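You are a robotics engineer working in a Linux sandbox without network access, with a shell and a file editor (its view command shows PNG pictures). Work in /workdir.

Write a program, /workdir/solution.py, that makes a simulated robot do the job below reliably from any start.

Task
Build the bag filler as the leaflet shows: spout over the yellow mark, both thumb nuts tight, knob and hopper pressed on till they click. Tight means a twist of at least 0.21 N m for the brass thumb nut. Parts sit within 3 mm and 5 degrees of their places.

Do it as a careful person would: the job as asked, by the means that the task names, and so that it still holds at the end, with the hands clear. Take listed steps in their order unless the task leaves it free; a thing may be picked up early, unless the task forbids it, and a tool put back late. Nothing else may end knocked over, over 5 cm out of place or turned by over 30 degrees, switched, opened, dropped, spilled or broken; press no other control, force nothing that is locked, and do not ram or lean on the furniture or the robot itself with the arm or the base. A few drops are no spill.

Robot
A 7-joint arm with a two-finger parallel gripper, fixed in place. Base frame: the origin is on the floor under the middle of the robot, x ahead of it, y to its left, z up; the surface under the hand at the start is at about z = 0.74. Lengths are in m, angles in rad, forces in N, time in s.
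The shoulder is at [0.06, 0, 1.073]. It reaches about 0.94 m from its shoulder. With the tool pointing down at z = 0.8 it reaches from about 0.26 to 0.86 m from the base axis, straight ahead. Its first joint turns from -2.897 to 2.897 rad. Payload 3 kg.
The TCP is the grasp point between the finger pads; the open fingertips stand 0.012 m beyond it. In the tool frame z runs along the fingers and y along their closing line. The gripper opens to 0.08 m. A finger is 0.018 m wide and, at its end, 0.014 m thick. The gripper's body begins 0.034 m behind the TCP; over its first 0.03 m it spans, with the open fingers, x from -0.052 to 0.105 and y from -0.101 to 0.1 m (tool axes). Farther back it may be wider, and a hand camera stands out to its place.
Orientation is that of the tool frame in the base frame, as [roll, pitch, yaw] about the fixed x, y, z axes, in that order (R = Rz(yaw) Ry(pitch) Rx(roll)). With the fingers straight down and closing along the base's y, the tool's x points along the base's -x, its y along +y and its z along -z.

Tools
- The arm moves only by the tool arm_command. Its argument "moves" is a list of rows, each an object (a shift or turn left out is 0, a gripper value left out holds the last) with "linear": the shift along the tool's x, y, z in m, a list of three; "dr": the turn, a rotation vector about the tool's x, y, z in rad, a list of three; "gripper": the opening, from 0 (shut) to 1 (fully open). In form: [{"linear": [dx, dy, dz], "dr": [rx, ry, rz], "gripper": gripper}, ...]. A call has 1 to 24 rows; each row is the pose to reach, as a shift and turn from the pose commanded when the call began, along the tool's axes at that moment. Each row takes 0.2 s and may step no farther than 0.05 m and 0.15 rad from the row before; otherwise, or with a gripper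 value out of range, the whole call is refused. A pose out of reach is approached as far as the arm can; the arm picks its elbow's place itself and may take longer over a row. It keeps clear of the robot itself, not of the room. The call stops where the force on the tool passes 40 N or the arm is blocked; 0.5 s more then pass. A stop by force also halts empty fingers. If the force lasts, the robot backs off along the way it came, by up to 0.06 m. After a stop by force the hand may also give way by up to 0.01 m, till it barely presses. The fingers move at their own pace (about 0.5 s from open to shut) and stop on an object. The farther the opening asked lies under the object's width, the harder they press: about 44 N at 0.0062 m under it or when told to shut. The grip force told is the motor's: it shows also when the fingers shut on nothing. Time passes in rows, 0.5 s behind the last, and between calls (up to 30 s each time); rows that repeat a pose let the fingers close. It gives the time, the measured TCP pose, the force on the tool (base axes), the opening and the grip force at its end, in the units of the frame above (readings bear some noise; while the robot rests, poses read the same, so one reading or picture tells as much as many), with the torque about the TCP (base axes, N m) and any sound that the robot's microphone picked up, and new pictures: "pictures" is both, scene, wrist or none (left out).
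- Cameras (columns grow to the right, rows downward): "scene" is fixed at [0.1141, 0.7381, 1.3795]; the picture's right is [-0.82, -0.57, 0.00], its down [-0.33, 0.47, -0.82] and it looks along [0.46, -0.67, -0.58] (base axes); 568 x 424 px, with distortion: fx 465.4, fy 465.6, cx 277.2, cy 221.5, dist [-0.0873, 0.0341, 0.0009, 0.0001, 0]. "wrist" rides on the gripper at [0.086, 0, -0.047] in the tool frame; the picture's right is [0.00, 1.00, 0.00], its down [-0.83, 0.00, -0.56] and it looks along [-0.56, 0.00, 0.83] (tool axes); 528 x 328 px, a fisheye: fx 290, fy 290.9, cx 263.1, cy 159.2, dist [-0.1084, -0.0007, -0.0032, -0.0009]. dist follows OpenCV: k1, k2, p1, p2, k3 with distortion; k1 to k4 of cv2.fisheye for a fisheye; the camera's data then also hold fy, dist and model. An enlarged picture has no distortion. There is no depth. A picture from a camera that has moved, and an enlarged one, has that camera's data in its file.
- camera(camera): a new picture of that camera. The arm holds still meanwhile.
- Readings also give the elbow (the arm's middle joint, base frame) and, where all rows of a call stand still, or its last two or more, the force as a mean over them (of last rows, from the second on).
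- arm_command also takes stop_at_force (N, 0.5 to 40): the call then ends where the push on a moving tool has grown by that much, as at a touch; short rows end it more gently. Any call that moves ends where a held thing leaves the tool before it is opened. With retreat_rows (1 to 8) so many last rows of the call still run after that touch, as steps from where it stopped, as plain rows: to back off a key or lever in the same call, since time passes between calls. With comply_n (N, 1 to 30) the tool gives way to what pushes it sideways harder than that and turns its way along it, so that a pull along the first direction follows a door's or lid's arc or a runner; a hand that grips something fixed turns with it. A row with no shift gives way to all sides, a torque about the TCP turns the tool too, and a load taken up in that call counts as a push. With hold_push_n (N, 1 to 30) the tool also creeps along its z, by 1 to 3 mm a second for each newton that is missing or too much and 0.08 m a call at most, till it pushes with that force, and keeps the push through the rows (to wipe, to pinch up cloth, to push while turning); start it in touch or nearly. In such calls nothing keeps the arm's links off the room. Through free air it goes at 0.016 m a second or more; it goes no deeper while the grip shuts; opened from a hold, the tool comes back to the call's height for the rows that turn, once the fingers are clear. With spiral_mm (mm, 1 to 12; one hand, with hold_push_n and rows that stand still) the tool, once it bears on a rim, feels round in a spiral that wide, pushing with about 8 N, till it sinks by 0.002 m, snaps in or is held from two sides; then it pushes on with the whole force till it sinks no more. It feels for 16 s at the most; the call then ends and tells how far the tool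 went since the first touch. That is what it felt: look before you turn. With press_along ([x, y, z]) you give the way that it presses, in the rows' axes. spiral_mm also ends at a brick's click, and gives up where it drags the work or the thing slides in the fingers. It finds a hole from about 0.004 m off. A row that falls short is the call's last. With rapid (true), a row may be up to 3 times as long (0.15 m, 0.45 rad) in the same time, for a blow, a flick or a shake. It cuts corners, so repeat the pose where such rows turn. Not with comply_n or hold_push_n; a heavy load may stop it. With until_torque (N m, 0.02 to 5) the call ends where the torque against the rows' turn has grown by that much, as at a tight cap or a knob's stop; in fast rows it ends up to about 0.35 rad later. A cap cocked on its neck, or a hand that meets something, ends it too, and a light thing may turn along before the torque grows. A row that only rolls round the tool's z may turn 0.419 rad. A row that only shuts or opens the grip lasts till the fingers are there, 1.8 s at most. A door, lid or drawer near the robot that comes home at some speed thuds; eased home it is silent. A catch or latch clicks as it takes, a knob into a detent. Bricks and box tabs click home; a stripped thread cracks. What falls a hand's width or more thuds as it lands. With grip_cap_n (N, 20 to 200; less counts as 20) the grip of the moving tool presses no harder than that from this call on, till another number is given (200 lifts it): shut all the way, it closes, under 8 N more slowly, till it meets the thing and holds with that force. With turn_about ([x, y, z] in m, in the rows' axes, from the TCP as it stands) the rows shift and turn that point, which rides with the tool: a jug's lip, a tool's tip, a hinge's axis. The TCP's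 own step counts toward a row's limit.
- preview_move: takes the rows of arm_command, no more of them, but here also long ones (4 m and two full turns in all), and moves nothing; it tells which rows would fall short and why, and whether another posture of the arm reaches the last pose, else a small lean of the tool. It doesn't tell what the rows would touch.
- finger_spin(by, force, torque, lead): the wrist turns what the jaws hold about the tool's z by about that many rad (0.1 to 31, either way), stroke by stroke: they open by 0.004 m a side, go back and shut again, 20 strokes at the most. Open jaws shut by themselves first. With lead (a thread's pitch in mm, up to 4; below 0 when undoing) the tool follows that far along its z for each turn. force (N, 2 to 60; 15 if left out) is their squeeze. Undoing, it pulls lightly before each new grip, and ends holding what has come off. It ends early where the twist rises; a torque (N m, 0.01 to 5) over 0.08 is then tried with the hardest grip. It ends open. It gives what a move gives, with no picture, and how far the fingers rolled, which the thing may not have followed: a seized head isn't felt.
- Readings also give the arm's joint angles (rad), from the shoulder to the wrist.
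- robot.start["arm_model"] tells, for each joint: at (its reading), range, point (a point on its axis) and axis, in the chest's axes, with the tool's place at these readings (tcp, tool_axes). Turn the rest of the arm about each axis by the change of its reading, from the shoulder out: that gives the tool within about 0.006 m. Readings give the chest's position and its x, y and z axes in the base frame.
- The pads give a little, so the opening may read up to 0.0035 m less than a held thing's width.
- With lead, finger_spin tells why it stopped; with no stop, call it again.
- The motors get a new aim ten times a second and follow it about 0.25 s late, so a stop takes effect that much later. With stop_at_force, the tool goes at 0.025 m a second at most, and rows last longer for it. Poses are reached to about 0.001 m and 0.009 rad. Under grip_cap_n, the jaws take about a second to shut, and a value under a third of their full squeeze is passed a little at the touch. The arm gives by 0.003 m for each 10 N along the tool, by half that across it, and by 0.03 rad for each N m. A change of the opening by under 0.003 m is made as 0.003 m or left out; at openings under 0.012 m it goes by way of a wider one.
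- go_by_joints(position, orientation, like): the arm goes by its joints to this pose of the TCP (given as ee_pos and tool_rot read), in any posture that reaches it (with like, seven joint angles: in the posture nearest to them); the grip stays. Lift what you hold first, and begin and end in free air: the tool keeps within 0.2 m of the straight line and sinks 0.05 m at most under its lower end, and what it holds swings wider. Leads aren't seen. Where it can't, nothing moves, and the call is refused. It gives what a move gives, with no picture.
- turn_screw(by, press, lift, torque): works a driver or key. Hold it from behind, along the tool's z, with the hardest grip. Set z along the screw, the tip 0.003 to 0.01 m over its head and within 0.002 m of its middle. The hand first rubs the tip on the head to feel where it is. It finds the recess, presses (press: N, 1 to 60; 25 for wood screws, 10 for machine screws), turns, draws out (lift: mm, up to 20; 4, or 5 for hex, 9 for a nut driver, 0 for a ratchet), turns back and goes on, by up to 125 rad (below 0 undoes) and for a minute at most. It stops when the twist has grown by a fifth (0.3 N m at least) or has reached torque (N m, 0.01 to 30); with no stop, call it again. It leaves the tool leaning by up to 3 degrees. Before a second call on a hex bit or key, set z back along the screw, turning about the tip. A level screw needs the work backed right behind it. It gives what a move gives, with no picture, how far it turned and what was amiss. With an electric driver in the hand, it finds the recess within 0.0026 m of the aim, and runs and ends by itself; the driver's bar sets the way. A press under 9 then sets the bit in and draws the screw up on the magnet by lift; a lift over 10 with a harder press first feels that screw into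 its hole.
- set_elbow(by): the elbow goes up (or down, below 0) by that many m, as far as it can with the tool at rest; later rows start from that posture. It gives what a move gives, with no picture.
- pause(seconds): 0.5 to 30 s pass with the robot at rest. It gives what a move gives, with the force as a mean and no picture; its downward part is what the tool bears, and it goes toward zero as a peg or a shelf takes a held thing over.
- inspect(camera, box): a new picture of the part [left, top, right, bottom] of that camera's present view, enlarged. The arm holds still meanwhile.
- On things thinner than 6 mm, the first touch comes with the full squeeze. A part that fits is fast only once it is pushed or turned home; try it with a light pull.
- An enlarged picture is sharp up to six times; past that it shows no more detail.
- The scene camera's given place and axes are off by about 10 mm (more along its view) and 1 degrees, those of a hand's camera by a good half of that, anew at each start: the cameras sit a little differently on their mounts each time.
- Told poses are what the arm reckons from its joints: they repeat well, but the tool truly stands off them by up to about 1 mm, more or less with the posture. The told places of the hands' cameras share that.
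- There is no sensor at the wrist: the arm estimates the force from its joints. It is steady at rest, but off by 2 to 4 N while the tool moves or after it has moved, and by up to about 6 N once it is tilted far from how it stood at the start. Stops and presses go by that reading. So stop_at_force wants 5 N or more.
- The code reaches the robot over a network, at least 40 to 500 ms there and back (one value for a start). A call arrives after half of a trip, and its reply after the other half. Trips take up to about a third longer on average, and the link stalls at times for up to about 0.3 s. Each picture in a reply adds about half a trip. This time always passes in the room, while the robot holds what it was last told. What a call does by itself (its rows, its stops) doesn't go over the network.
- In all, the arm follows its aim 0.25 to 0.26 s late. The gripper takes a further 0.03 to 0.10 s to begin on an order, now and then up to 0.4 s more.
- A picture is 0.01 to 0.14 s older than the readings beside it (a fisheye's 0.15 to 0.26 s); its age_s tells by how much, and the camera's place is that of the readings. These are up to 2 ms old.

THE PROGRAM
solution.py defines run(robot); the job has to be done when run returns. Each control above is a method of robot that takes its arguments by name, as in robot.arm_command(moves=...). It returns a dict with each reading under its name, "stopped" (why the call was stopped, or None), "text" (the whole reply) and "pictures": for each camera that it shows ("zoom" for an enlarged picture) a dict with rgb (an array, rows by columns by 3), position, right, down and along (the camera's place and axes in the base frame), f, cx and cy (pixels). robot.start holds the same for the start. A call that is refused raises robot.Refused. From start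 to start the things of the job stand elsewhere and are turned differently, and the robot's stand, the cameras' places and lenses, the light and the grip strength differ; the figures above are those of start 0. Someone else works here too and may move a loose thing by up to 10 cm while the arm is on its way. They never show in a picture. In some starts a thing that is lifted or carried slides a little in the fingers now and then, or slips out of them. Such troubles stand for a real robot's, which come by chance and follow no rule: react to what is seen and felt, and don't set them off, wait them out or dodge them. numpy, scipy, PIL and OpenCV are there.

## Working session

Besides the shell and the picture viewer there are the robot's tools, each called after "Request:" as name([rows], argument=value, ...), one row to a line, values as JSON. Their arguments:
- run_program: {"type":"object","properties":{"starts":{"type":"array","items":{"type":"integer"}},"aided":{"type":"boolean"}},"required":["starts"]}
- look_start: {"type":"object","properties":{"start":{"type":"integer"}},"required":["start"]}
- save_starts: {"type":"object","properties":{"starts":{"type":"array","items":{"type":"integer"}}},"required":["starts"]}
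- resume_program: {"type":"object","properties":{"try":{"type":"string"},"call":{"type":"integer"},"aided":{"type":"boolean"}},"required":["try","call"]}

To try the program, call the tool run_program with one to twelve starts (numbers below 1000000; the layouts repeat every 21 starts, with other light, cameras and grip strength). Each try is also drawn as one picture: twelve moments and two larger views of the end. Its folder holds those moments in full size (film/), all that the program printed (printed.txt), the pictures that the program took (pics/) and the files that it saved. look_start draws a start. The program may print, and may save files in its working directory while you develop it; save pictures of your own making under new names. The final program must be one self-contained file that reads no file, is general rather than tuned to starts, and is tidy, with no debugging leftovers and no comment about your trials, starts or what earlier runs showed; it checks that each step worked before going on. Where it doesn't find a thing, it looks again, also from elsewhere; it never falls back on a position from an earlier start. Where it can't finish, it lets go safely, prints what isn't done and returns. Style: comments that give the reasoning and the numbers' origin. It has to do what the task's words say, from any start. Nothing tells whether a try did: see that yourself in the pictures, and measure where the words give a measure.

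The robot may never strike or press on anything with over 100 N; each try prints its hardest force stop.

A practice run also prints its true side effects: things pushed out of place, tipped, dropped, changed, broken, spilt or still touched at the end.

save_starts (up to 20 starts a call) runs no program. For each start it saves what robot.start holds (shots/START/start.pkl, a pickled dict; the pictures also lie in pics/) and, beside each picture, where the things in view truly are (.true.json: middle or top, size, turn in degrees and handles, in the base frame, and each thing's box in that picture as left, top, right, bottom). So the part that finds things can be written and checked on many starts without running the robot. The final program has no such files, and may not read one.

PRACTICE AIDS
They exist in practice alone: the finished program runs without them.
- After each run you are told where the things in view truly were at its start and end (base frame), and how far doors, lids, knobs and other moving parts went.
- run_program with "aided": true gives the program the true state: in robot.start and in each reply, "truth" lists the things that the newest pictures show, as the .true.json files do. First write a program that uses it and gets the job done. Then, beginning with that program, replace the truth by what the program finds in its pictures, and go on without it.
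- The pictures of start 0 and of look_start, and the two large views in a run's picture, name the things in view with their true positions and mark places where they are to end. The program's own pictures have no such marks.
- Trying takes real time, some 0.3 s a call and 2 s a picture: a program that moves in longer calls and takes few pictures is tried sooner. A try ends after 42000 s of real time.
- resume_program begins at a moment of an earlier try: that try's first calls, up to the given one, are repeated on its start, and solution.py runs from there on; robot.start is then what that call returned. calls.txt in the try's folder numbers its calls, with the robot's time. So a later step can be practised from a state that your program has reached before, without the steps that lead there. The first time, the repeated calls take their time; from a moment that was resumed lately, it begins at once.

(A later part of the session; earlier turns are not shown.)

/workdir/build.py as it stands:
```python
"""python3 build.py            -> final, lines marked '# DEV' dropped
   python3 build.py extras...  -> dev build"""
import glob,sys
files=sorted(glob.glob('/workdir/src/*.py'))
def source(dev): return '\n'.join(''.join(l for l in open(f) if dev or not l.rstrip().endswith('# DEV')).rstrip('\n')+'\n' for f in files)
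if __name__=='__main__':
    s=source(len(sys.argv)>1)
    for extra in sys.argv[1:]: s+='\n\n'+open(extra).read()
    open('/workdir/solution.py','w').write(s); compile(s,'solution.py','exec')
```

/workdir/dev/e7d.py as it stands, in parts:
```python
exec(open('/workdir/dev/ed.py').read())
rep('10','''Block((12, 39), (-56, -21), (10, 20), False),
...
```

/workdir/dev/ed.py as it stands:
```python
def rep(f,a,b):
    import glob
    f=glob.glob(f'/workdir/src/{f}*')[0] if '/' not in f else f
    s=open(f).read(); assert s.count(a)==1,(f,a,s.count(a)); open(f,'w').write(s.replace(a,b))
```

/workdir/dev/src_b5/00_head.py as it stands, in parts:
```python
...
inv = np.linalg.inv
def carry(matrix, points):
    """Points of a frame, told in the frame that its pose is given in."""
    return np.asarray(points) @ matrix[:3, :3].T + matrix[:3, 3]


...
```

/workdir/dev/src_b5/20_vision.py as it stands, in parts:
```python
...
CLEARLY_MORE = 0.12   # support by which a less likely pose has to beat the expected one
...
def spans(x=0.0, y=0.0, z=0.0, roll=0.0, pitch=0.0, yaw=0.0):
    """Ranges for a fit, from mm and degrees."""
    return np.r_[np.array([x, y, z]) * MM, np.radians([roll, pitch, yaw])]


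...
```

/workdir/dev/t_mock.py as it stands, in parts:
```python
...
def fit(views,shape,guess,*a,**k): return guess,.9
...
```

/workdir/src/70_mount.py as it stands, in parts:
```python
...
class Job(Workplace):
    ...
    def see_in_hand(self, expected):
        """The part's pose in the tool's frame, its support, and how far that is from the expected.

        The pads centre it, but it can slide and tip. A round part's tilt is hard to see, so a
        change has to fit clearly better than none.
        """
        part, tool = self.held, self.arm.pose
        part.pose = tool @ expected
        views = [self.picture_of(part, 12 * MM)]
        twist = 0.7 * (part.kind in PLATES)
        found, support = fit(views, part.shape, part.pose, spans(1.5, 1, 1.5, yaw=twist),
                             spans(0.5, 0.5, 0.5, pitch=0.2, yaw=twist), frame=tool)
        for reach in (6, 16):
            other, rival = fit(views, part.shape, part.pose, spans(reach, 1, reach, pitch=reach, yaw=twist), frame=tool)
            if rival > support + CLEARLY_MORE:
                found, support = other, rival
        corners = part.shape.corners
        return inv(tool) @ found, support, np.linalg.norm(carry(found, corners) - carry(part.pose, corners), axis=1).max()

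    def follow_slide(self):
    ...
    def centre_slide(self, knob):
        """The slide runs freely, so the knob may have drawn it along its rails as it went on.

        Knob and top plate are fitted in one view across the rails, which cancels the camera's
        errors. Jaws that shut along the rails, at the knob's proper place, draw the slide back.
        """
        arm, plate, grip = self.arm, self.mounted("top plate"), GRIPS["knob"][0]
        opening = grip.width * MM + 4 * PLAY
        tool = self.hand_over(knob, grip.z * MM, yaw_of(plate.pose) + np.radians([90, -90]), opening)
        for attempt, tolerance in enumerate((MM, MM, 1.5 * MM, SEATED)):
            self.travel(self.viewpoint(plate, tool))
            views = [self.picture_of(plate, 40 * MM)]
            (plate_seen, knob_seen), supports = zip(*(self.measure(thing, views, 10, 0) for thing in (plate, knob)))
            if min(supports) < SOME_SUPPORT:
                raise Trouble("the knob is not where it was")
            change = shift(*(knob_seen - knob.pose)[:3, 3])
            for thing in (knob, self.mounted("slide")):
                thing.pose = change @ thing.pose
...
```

View /workdir/pics/m.png

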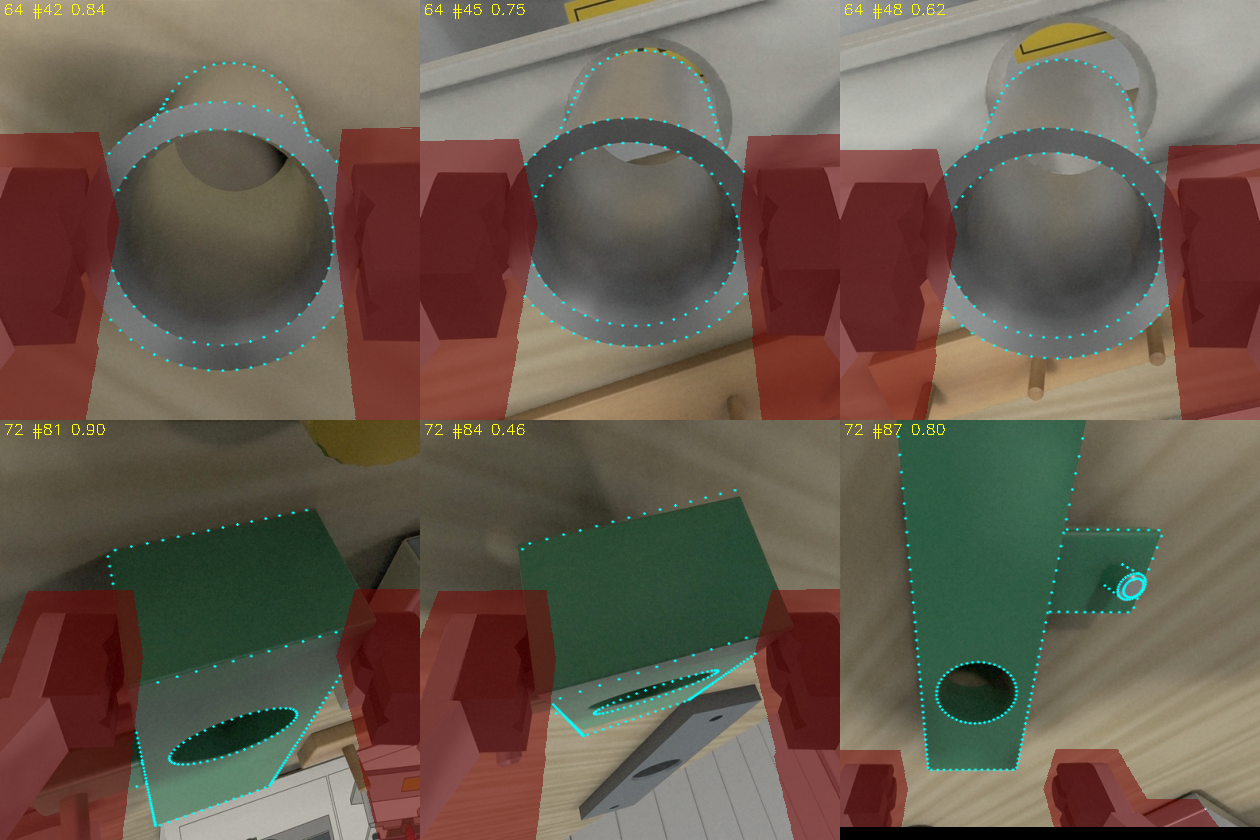

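```bash
cd /workdir && cat > dev/e7e.py <<'EOF'
exec(open('/workdir/dev/ed.py').read())
rep('70','''        The pads centre it, but it can slide and tip. A round part's tilt is hard to see, so a
        change has to fit clearly better than none.
''','''        The pads centre it, but it can slide and tip. A round part's tilt and a plate's lengthwise
        place are hard to see, so each greater change has to fit clearly better than a lesser one.
''')
rep('70','''        for reach in (6, 16):
            other, rival = fit(views, part.shape, part.pose, spans(reach, 1, reach, pitch=reach, yaw=twist), frame=tool)
            if rival > support + CLEARLY_MORE:
                found, support = other, rival
        corners = part.shape.corners
        return inv(tool) @ found, support, np.linalg.norm(carry(found, corners) - carry(part.pose, corners), axis=1).max()
''','''        unchanged = found
        for across, along in ((1.5, 6), (6, 6), (16, 16)):
            other, rival = fit(views, part.shape, part.pose, spans(across, 1, along, pitch=along, yaw=twist), frame=tool)
            if rival > support + CLEARLY_MORE:
                found, support = other, rival
        if found is not unchanged:
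            # The search went by the outline that was expected; a tipped part shows another.
            other, rival = fit(views, part.shape, found, spans(4, 1, 4, pitch=4, yaw=twist), frame=tool)
            if rival > support + CLEARLY_MORE / 2:
                found, support = other, rival
        moves = carry(found, part.shape.corners) - carry(part.pose, part.shape.corners)
        return inv(tool) @ found, support, np.linalg.norm(moves, axis=1).max()
''')
EOF
python3 dev/e7e.py; (OMP_NUM_THREADS=1 python3 dev/t_mock.py 22 24 26 28 > /tmp/a.txt 2>&1 &  OMP_NUM_THREADS=1 python3 dev/t_mock.py 33 35 37 39 > /tmp/b.txt 2>&1; wait); cat /tmp/a.txt /tmp/b.txt; cat src/30_survey.py
```

```text
22 lon0/0d36(c3.1 [ 0.  0. 93.] a0) lon0/0d36(c3.1 [-0.  0. 93.] a0) bed20/20(c3.0 [20.  0. 16.] a0) spo30/30d13(c3.0 [ 0.  0. 46.] a0) sho0/0 sho0/0 sli10/10 top25/25(c3.7 [-65.   0.  16.] a5) nut-5/-5 nut-15/-15 kno0/0 hop0/0 lid0/0 | left 0 calls 258 sim 624 gap 0.0023 slide carry 172 [ 12  15  27 118] (np.float64(0.018), 'hopper') far 0.711 cpu 93 MB 105
24 lon0/0d36(c3.1 [ 0. -0. 93.] a0) lon0/0d36(c3.1 [ 0.  0. 93.] a0) bed0/0 spo-30/-30d13(c2.9 [ 0.  0. 46.] a0) sho0/0 sho0/0 sli0/0 top0/0 nut-10/-10 nut0/0 kno0/0 hop0/0 lid0/0 | left 0 calls 256 sim 615 gap 0.003 long sleeve carry 201 [ 47  26  21 107] (np.float64(0.018), 'bed') far 0.694 cpu 73 MB 105
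26 lon0/0d36(c3.1 [-0.  0. 93.] a0) lon0/0d36(c3.1 [-0.  0. 93.] a0) bed10/10d25(c4.5 [65. -0. 15.] a0) spo-30/-30d13(c3.0 [-0.  0. 46.] a0) sho-5/-5 sho-15/75(c4.3 [ 5.  0. 22.] a0) sli0/0(c1.1 [-30.  -0.  27.] a5) top0/0 nut-10/-10 nut-5/-5 kno-15/-15 hop0/0 lid0/0 | left 0 calls 255 sim 612 gap 0.0026 bed carry 184 [ 11  14  24 135] (np.float64(0.018), 'bed') far 0.699 cpu 85 MB 106
28 lon0/0d36(c3.1 [-0.  0. 93.] a0) lon0/0d36(c3.1 [ 0.  0. 93.] a0) bed15/15 spo35/35d13(c3.0 [ 0.  0. 46.] a0) sho0/0 sho0/0 sli10/10 top0/0 nut-5/-5 nut0/0 kno-10/-10 hop0/0 lid0/0 | left 0 calls 258 sim 617 gap 0.003 long sleeve carry 196 [ 11  16  26 143] (np.float64(0.018), 'bed') far 0.678 cpu 79 MB 108
33 lon-15/-15d35(c4.2 [ 0.  0. 93.] a0) lon0/0d36(c3.1 [ 0.  0. 93.] a0) bed5/5 spo-30/-30d13(c3.0 [ 0. -0. 46.] a0) sho-30/-30 sho-10/-10 sli10/10 top0/0 nut-5/-5 nut-5/-5 kno-5/-5 hop0/0 lid0/0 | left 0 calls 254 sim 605 gap 0.0026 long sleeve carry 180 [ 11  15  29 125] (np.float64(0.018), 'long sleeve') far 0.714 cpu 82 MB 105
35 lon-10/-10d36(c3.9 [-0. -0. 93.] a0) lon-5/-5d36(c3.6 [ 0. -0. 93.] a0) bed5/5d11(c3.3 [ 0.  0. 14.] a-5) spo-30/-30d13(c3.0 [ 0.  0. 46.] a0) sho0/0 sho0/0 sli0/0 top0/0 nut-10/-10 nut0/0 kno-10/-10 hop-10/-10 lid0/0 | left 0 calls 256 sim 604 gap 0.0029 long sleeve carry 183 [  9  17  23 134] (np.float64(0.018), 'bed') far 0.714 cpu 78 MB 105
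37 lon0/0d36(c3.2 [ 0. -0. 93.] a0) lon-10/-10d36(c4.0 [ 0. -0. 93.] a0) bed0/0 spo30/30d13(c3.0 [ 0.  0. 46.] a0) sho0/0 sho0/0 sli10/10 top15/15 nut5/5 nut5/5 kno0/0 hop0/0 lid0/0 | left 0 calls 256 sim 619 gap 0.0029 long sleeve carry 207 [ 15  21  37 134] (np.float64(0.018), 'bed') far 0.714 cpu 73 MB 105
39 lon-5/-5d36(c3.5 [ 0. -0. 93.] a0) lon0/0d36(c3.1 [-0. -0. 93.] a0) bed0/0d20(c3.0 [35.  0. 14.] a0) spo30/30d13(c3.0 [-0.  0. 46.] a0) sho0/0 sho0/0 sli0/0 top0/0 nut-5/-5 ASIDE-nut[-15.   8. -15.] nut0/0 kno0/0 hop0/0 lid0/0 | left 0 calls 264 sim 627 gap 0.003 long sleeve carry 212 [ 28  21  30 133] (np.float64(0.018), 'bed') far 0.709 cpu 83 MB 106

# ---------------------------------------------------------------------------------------------
# The survey: finding things in a set of pictures from above
# ---------------------------------------------------------------------------------------------

# Colours as logarithms of red/green, blue/green and green, less those of the table's wood, which
# takes out the light's tint and strength; then how far each may stray.
GREY, GREEN = ((-0.1, 0.2, 0.15), (0.1, 0.09, 0.35)), ((-0.8, -0.13, -0.1), (0.25, 0.2, 0.5))
YELLOW = ((0.1, -0.85, 0), (0.15, 0.3, 0.6))

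# A part's colour; the height (mm) of its most telling level cut and the bore in that cut; and how
# far (degrees) its axis leans in each way that it comes to rest, as follows from its outline
# (a plate can also come to stand on a long edge).
# Parts are sought in this order, the large ones first.
Look = namedtuple("Look", "colour spread cut bore leans", defaults=[0, 0, (0,)])
LOOKS = {
    "table": Look((0, 0, 0), (0.08, 0.1, 0.4)),
    "leaflet": Look((-0.09, 0.19, 0.2), (0.08, 0.09, 0.45)),
    "mark": Look(*YELLOW),
    "bed": Look((-0.09, 0.19, 0.5), (0.1, 0.1, 0.25), 9.5, 0, (0, 90)),
    "top plate": Look((-0.15, 0.28, -0.45), (0.1, 0.11, 0.25), 9.5, 0, (0, 90)),
    "slide": Look(*GREEN, 19, 0, (0, 90)),
    "hopper": Look((-0.07, 0.16, 0.1), (0.1, 0.08, 0.3), 77.5, 0, (0, 63, 180)),
    "lid": Look(*GREEN, 9.5),
    "spout": Look(*GREY, 39.4, 16, (0, 82, 180)),
    "nut": Look(*YELLOW, 15.5, 4, (0, 90, 180)),
    "knob": Look((0.95, 0.1, -0.8), (0.3, 0.25, 0.5), 21, 0, (0, 78)),
    "long sleeve": Look(*GREY, 94.5, 4.5, (0, 90)),
    "short sleeve": Look((-0.1, 0.2, -1.0), (0.2, 0.22, 0.35), 26.5, 0, (0, 90)),
}
PLATES = ("bed", "top plate", "slide")
LEDGES = {"base": BASE_TOP, "bed": 10 * MM, "slide": 26 * MM, "top plate": 10 * MM}   # where parts can land
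PEG_BOARD = 8 * MM
FARTHEST = 0.92   # from the shoulder's axis; nothing beyond it could be picked up


def log_colour(rgb):
    red, green, blue = np.moveaxis(np.log(rgb + np.float32(4)), -1, 0)
    return np.stack([red - green, blue - green, green], -1)


def wood_colour(views):
    """The median of all wood-like pixels: yellowish, unlike floor, walls and parts."""
    colours = np.vstack([log_colour(view.rgb[::6, ::6]).reshape(-1, 3) for view in views])
    return np.median(colours[(np.abs(colours[:, 0] - 0.09) < 0.13) & (np.abs(colours[:, 1] + 0.3) < 0.17)], axis=0)


def doubled(gx, gy):
    """Gradients with their angles doubled, so that an edge counts the same from both sides."""
    return np.dstack([gx * gx - gy * gy, 2 * gx * gy])


def rest(kind, lean, ground):
    """The part's pose on a ground of this height, leaning by so many degrees, its middle over the origin."""
    shape = SHAPES[kind]
    place = turn(*np.radians([-lean, 0, 0] if kind in PLATES else [0, lean, 0])) @ shift(*-shape.middle)
    return lifted(place, ground - carry(place, shape.cloud)[:, 2].min())


class Survey:
    """Lays the views over each other on level planes: only what lies in a plane coincides there."""

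    CELL = 2 * MM

    def __init__(self, views):
        self.views = views
        self.wood = wood_colour(views)
        reach = np.vstack([self.footprint(view, TABLE) for view in views]).clip([-0.2, -1.05], 1.1)
        self.origin = reach.min(0)
        self.size = (np.ptp(reach, axis=0) / self.CELL).astype(int)
        self.places = self.origin + np.dstack(np.meshgrid(*map(np.arange, self.size))) * self.CELL
        # Bare table has nothing but wood within 30 mm; parts are sought within the outline of it.
        wood = cv2.blur(self.evidence("table", TABLE)[0], (5, 5)) > 0.4
        self.bare = self.places[ndimage.distance_transform_edt(np.pad(wood, 1))[1:-1, 1:-1] * self.CELL > 30 * MM][::5]
        self.on_table = self.within(self.bare, 70 * MM) & (np.linalg.norm(self.places - SHOULDER[:2], axis=-1) < FARTHEST)

    def within(self, points, margin):
        """The cells within the outline of these points and a margin round it."""
        hull = cv2.convexHull(np.int32((points[:, :2] - self.origin) / self.CELL))
        outside = cv2.fillConvexPoly(np.ones(self.size[::-1], np.uint8), hull, 0)
        return ndimage.distance_transform_edt(outside) * self.CELL <= margin

    @staticmethod
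    def footprint(view, z):
        """The view's corners on a plane, cut off where the sight gets too flat to be of use."""
        corners = (np.array([[0, 0], [1, 0], [1, 1], [0, 1]]) * view.size - view.centre) / view.focal
        rays = np.c_[corners, np.ones(4)] @ view.pose[:3, :3].T
        return view.pose[:2, 3] + rays[:, :2] * (view.pose[2, 3] - z) / np.maximum(-rays[:, 2:], 0.55)

    def layers(self, images, z, known=()):
        """For each view: a window of the grid, its image laid on the plane there, and where it sees.

        Known things that reach up to the plane hide it, or could be taken for what is sought.
        """
        pieces = [carry(thing.pose, cloud) for thing in known for cloud in thing.shape.clouds.values()]
        pieces = [piece for piece in pieces if piece[:, 2].max() > z - 3 * MM]
        for view, image in zip(self.views, images):
            cells = (self.footprint(view, z) - self.origin) / self.CELL
            low, high = (np.clip(c, 0, self.size).astype(int) for c in (cells.min(0), cells.max(0)))
            if np.any(high <= low):
                continue
            usable = view.usable.copy()
            for piece in pieces:
                if view.shows(view.project(piece)).any():
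                    cv2.fillConvexPoly(usable, view.hull(carry(inv(view.pose), piece)), 0)
            corner = self.origin + low * self.CELL
            plane = np.array([[self.CELL, 0, corner[0]], [0, self.CELL, corner[1]], [0, 0, z], [0, 0, 1]])
            lens = np.array([[view.focal[0], 0, view.centre[0]], [0, view.focal[1], view.centre[1]], [0, 0, 1]])
            laid, seen = (cv2.warpPerspective(source, lens @ (inv(view.pose) @ plane)[:3], tuple(high - low),
                                              flags=cv2.WARP_INVERSE_MAP | mode, borderMode=border)
                          for source, mode, border in ((image, cv2.INTER_LINEAR, cv2.BORDER_REPLICATE),
                                                       (usable, cv2.INTER_NEAREST, cv2.BORDER_CONSTANT)))
            yield np.s_[low[1]:high[1], low[0]:high[0]], laid, seen.astype(np.float32)

    def evidence(self, kind, z, known=()):
        """On a plane: the mean likeness (0 to 1) to a thing's colour, and the mean direction of edges."""
        look = LOOKS[kind]
        images = (cv2.GaussianBlur(log_colour(view.rgb), (0, 0), 1) for view in self.views)
        total = np.zeros((*self.size[::-1], 4), np.float32)
        for window, laid, seen in self.layers(images, z, known):
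            off = (laid - np.float32(self.wood + look.colour)) / np.float32(look.spread)
            edges = sum(doubled(*(cv2.Sobel(laid[..., k], cv2.CV_32F, *axis) / 8 for axis in ((1, 0), (0, 1))))
                        for k in (1, 2))
            edges /= np.hypot(edges[..., :1], edges[..., 1:]) + 0.03 ** 2
            total[window] += np.dstack([np.exp(-0.5 * (off ** 2).sum(-1)), edges, np.ones_like(seen)]) * seen[..., None]
        return np.moveaxis(total[..., :3] / (total[..., 3:] + 0.2), -1, 0)

    def kernel_points(self, radius, z):
        steps = np.arange(-int(radius / self.CELL), int(radius / self.CELL) + 1) * self.CELL
        return np.stack(np.meshgrid(steps, steps, z), -1)[:, :, 0]

    def peaks(self, trials, count, spacing):
        """The best poses and their scores, from pairs of a pose and a map of its score in each cell."""
        best, which = np.full(self.size[::-1], -1, np.float32), np.zeros(self.size[::-1], int)
        poses = []
        for place, scores in trials:
            which[scores > best] = len(poses)
            best = np.maximum(best, scores)
            poses.append(place)
        for _ in range(count):
            row, column = np.unravel_index(np.argmax(best), best.shape)
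            yield shift(*self.places[row, column]) @ poses[which[row, column]], float(best[row, column])
            cv2.circle(best, (int(column), int(row)), int(spacing / self.CELL), -1, -1)

    def candidates(self, kind, rests, count, area, known=()):
        """The likeliest poses in the area of a part that rests in one of these ways, with their scores."""
        shape, look = SHAPES[kind], LOOKS[kind]

        def trials(resting):
            on_end = abs(resting[2, 2]) > 0.9
            is_round = kind not in (*PLATES, "mark")
            z = carry(resting, [0, 0, look.cut * MM] if on_end else shape.middle)[2]
            colour, *edges = self.evidence(kind, z, known)
            points = self.kernel_points(np.linalg.norm(shape.high - shape.low) / 2 + 16 * MM, z)
            for yaw in [0] if is_round and on_end else np.radians(np.arange(0, 360, 15 if is_round else 6)):
                place = turn(z=yaw) @ resting
                local = carry(inv(place), points)
                inside = shape.holds(local, 0.2 * MM)
                grown = ndimage.distance_transform_edt(~inside)
                around = (grown > 1.2) & (grown < 4)
                inside &= np.hypot(local[..., 0], local[..., 1]) >= look.bore * MM * on_end
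                score = cv2.filter2D(colour, -1, inside / inside.sum() - 0.6 * around / around.sum())
                if is_round:
                    rim = doubled(*np.gradient(ndimage.gaussian_filter(inside * 1.0, 0.7))[::-1])
                    rim /= np.hypot(rim[..., 0], rim[..., 1]).sum()
                    score = 0.6 * (score + sum(cv2.filter2D(edges[k], -1, rim[..., k]) for k in (0, 1)))
                yield place, np.where(area, score, -1)

        return self.peaks(itertools.chain(*map(trials, rests)), count, 0.8 * (shape.high - shape.low)[1])

    def best_views(self, point, count, others=()):
        """The views with a free sight of the point that look down on it most steeply."""
        views = [view for view in self.views if view.shows(view.project(point), 12)
                 and not any(other.hides(point[None], view)[0] for other in others)]
        return sorted(views, key=lambda view: unit(point - view.pose[:3, 3])[2])[:count]

    def leaflets(self):
        """Finds the leaflets, A3 boards that lean back by 30 degrees, by their feet: wood before, paper behind."""
        paper = self.evidence("leaflet", TABLE)[0] - self.evidence("table", TABLE)[0]

        def trial(yaw):
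            x, y, _ = np.moveaxis(carry(turn(z=-yaw), self.kernel_points(0.25, 0)), -1, 0)
            behind = (abs(x) < 0.21) & (y > 0) & (y < 0.12)
            before = (abs(x) < 0.24) & (abs(y) < 0.03) & ~behind
            score = cv2.filter2D(paper, -1, behind / behind.sum() - before / before.sum(), borderType=cv2.BORDER_CONSTANT)
            faces_robot = (self.places - SHOULDER[:2]) @ [-np.sin(yaw), np.cos(yaw)] > 0.4
            return level(0, 0, TABLE + 4 * MM, yaw), np.where(faces_robot, score, -1)

        boards = []
        for foot, _ in self.peaks(map(trial, np.radians(np.arange(0, 360, 3))), 6, 0.24):
            place, support = fit(self.best_views(carry(foot, [0, 0.015, 0.026]), 4), SHAPES["leaflet"], foot @ turn(x=np.pi / 3),
                                 spans(25, 20, 0, 1, 0, 4), spans(25, 20, 2, 1, 0, 4), frame=foot)
            # The table's own edge looks much like such a foot, but lies 30 mm outside the bare part.
            if support > 0.85 and np.any(self.within(self.bare, 0) & self.within(place[None, :3, 3], 15 * MM)):
                boards.append(Thing("leaflet", place))
        return boards

    def surfaces(self):
        """Points on all that stands up and has edges or print: where the views agree best along a sight."""
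        images = []
        for view in self.views:
            light = log_colour(view.rgb)
            light = light[..., 2] - 0.5 * light[..., 1]
            images.append(cv2.GaussianBlur(light, (0, 0), 1.5) - cv2.GaussianBlur(light, (0, 0), 5))
        sights, best, depth = [], [], []
        for view in self.views:
            pixels = np.dstack(np.meshgrid(*(np.arange(2, n, 4) for n in view.size)))
            rays = np.dstack([(pixels - view.centre) / view.focal, np.ones(pixels.shape[:2])]) @ view.pose[:3, :3].T
            sights.append(rays / np.minimum(rays[..., 2:], -0.01))
            best.append(np.where(view.shows(pixels), 0.0, np.inf))
            depth.append(np.zeros(pixels.shape[:2]))
        for z in TABLE + np.arange(-4, 200, 4) * MM:
            sums, squares, count = np.zeros((3, *self.size[::-1]), np.float32)
            for window, laid, seen in self.layers(images, z):
                sums[window] += laid * seen
                squares[window] += laid * laid * seen
                count[window] += seen
            # The mean correlation of all pairs of views; the 0.006 is about the pictures' grain.
            shared, whole = (cv2.blur(a, (5, 5)) for a in (sums * sums - squares, (count - 1) * (squares + count * 0.006 ** 2)))
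            agreement = shared / (whole + 1e-9) * (1 - 0.5 / np.maximum(count, 1))
            # Wood grain along the camera's way agrees at any height, so the table gets a head start.
            agreement += 0.25 * (abs(z - TABLE) < 5 * MM) * (agreement > 0.4)
            for view, sight, top, found in zip(self.views, sights, best, depth):
                cells = (view.pose[:2, 3] + sight[..., :2] * (z - view.pose[2, 3]) - self.origin) / self.CELL
                value = sample(agreement, cells)
                found[value > top] = z
                np.maximum(top, value, out=top)
        clouds = [(view.pose[:3, 3] + sight * (found - view.pose[2, 3])[..., None])[(top > 0.6) & (found > 0)]
                  for view, sight, top, found in zip(self.views, sights, best, depth)]
        points = np.vstack(clouds)
        witnesses = sum(np.isfinite(cKDTree(cloud).query(points, distance_upper_bound=4 * MM)[0]) for cloud in clouds if len(cloud))
        points = points[(witnesses >= 3) & (points[:, 2] > TABLE + 6 * MM)]
        return points[np.unique(np.rint(points / (5 * MM)), axis=0, return_index=True)[1]]

    def clutter(self, known):
        """The points of surfaces that are on nothing known and are no lone strays."""
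        points = self.surfaces()
        points = points[cKDTree(np.vstack([thing.points() for thing in known])).query(points)[0] > 15 * MM]
        return points[cKDTree(points).query(points, 6)[0][:, -1] < 10 * MM]


def grounded(part, others):
    """The pose, set on what the part must rest on: the views tell its height only to 2 mm."""
    foot = part.foot()
    plumb = np.c_[np.tile(part.middle()[:2], (40, 1)), foot + np.arange(-20, 20) * 0.25 * MM]
    filled = np.any([other.shape.holds(carry(inv(other.pose), plumb)) for other in others] + [plumb[:, 2] < 0], axis=0)
    grounds = list(plumb[1:][filled[:-1] & ~filled[1:], 2]) or [TABLE, TABLE + PEG_BOARD]
    change = min(np.array(grounds) - foot, key=abs)
    return lifted(part.pose, change if change > -6 * MM else 0)


def overlaps(thing, others):
    core = 0.7 * thing.points() + 0.3 * thing.middle()
    return any(other.shape.holds(carry(inv(other.pose), core)).mean() > 0.2 for other in others)


def find_base(survey, built):
    """The base by its yellow mark, which fits both ways round; None if it isn't seen.

    Only one view is used, since views disagree by some 10 mm before the camera is calibrated.
    """
    tries = [(None, SOME_SUPPORT)]
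    for mark, _ in survey.candidates("mark", [shift(z=TABLE + BASE_TOP)], 3, survey.on_table):
        for view, flip in itertools.product(survey.best_views(mark[:3, 3], 2), (0, np.pi)):
            guess = mark @ turn(z=flip) @ inv(MARK_ON_BASE)
            others = [Thing(thing.kind, guess @ inv(built[0].pose) @ thing.pose) for thing in built[1:]]
            tries.append(fit([view], SHAPES["base"], guess, spans(12, 12, yaw=8), spans(12, 12, 6, 1, 1, 8), others))
    place = max(tries, key=lambda pair: pair[1])[0]
    return place if place is None else level(*place[:2, 3], TABLE, yaw_of(place))


def fit_part(survey, part, known, tilt=0):
    """Fits a part at about its pose to the best views of it, and returns the support."""
    others = [thing for thing in known if apart(thing.pose, part.pose) < 0.25]
    top = np.r_[part.middle()[:2], part.points()[:, 2].max()]
    turns = 6 if part.kind in PLATES else 15 if abs(part.pose[2, 2]) < 0.9 else 0
    reach = 12 if part.kind == "hopper" and part.lean() > 45 else 6   # no level cut of it stands out
    part.pose, support = fit(survey.best_views(top, 4, others), part.shape, part.pose,
                             spans(reach, reach, 7, tilt, tilt, turns), others=others, frame=shift(*part.middle()))
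    part.pose = grounded(part, others)
    return support


def find_parts(survey, kind, count, known, built, penalty):
    """Up to so many parts of a kind, sought first as they are laid out, then as they may have fallen.

    Colour score and edge support add up to 1.3 or more for true parts, mostly less for others.
    """
    leans, low = LOOKS[kind].leans, (TABLE, TABLE + 10 * MM)   # the latter on a plate or the peg board
    stages = [([0], grounds, survey.on_table) for grounds in ((low[:1], low[1:]) if kind in PLATES else [low])]
    stages += [(leans[1:], low, survey.on_table)]
    stages += [(leans, [thing.pose[2, 3] + LEDGES[thing.kind]], survey.within(thing.points(), 10 * MM))
               for thing in built if thing.kind in LEDGES]
    found, parts = [], []
    for leans, grounds, area in stages:
        for lean in leans:
            rests = [rest(kind, lean, ground) for ground in grounds]
            for place, score in survey.candidates(kind, rests, count + (8 if lean else 4), area, known):
                # These show so little of which end is which that only the edges can tell.
                for flip in (0, np.pi) if kind == "bed" or (45 < lean < 135 and "sleeve" not in kind) else (0,):
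                    middle = shift(*carry(place, SHAPES[kind].middle))
                    part = Thing(kind, middle @ turn(z=flip) @ inv(middle) @ place)
                    support = fit_part(survey, part, known)
                    DBG.append((kind, grounds[0], lean, part, score, support))  # DEV
                    if support > 0.4 and score > 0.1:
                        found.append((score - penalty(part), support, part))
        parts, ranks = [], []
        for score, support, part in sorted(found, key=lambda entry: -entry[0] - entry[1])[:3 * count + 3]:
            if len(parts) < count and not overlaps(part, known + parts):
                # It may lie with one end on something.
                tilted = Thing(kind, part.pose)
                if support < 0.8 and (rival := fit_part(survey, tilted, known, 12)) > support + CLEARLY_MORE:
                    part, support = tilted, rival
                if support > SOME_SUPPORT and score + support > 0.8:
                    parts.append(part)
                    ranks.append(score + support)
        if len(parts) == count and min(ranks) > 1.3:
            break
    RANKS.update(zip(parts, ranks))  # DEV
    return parts
```

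```bash
cd /workdir && cp -r src dev/src_b6 && python3 build.py dev/debug.py && sed -i 's/enumerate((MM, MM, 1.5 \* MM, SEATED))/enumerate((0.4 * MM, MM, 1.5 * MM, SEATED))/' solution.py && grep -n 'enumerate((0.4' solution.py
```

```text
2033:        for attempt, tolerance in enumerate((0.4 * MM, MM, 1.5 * MM, SEATED)):
```

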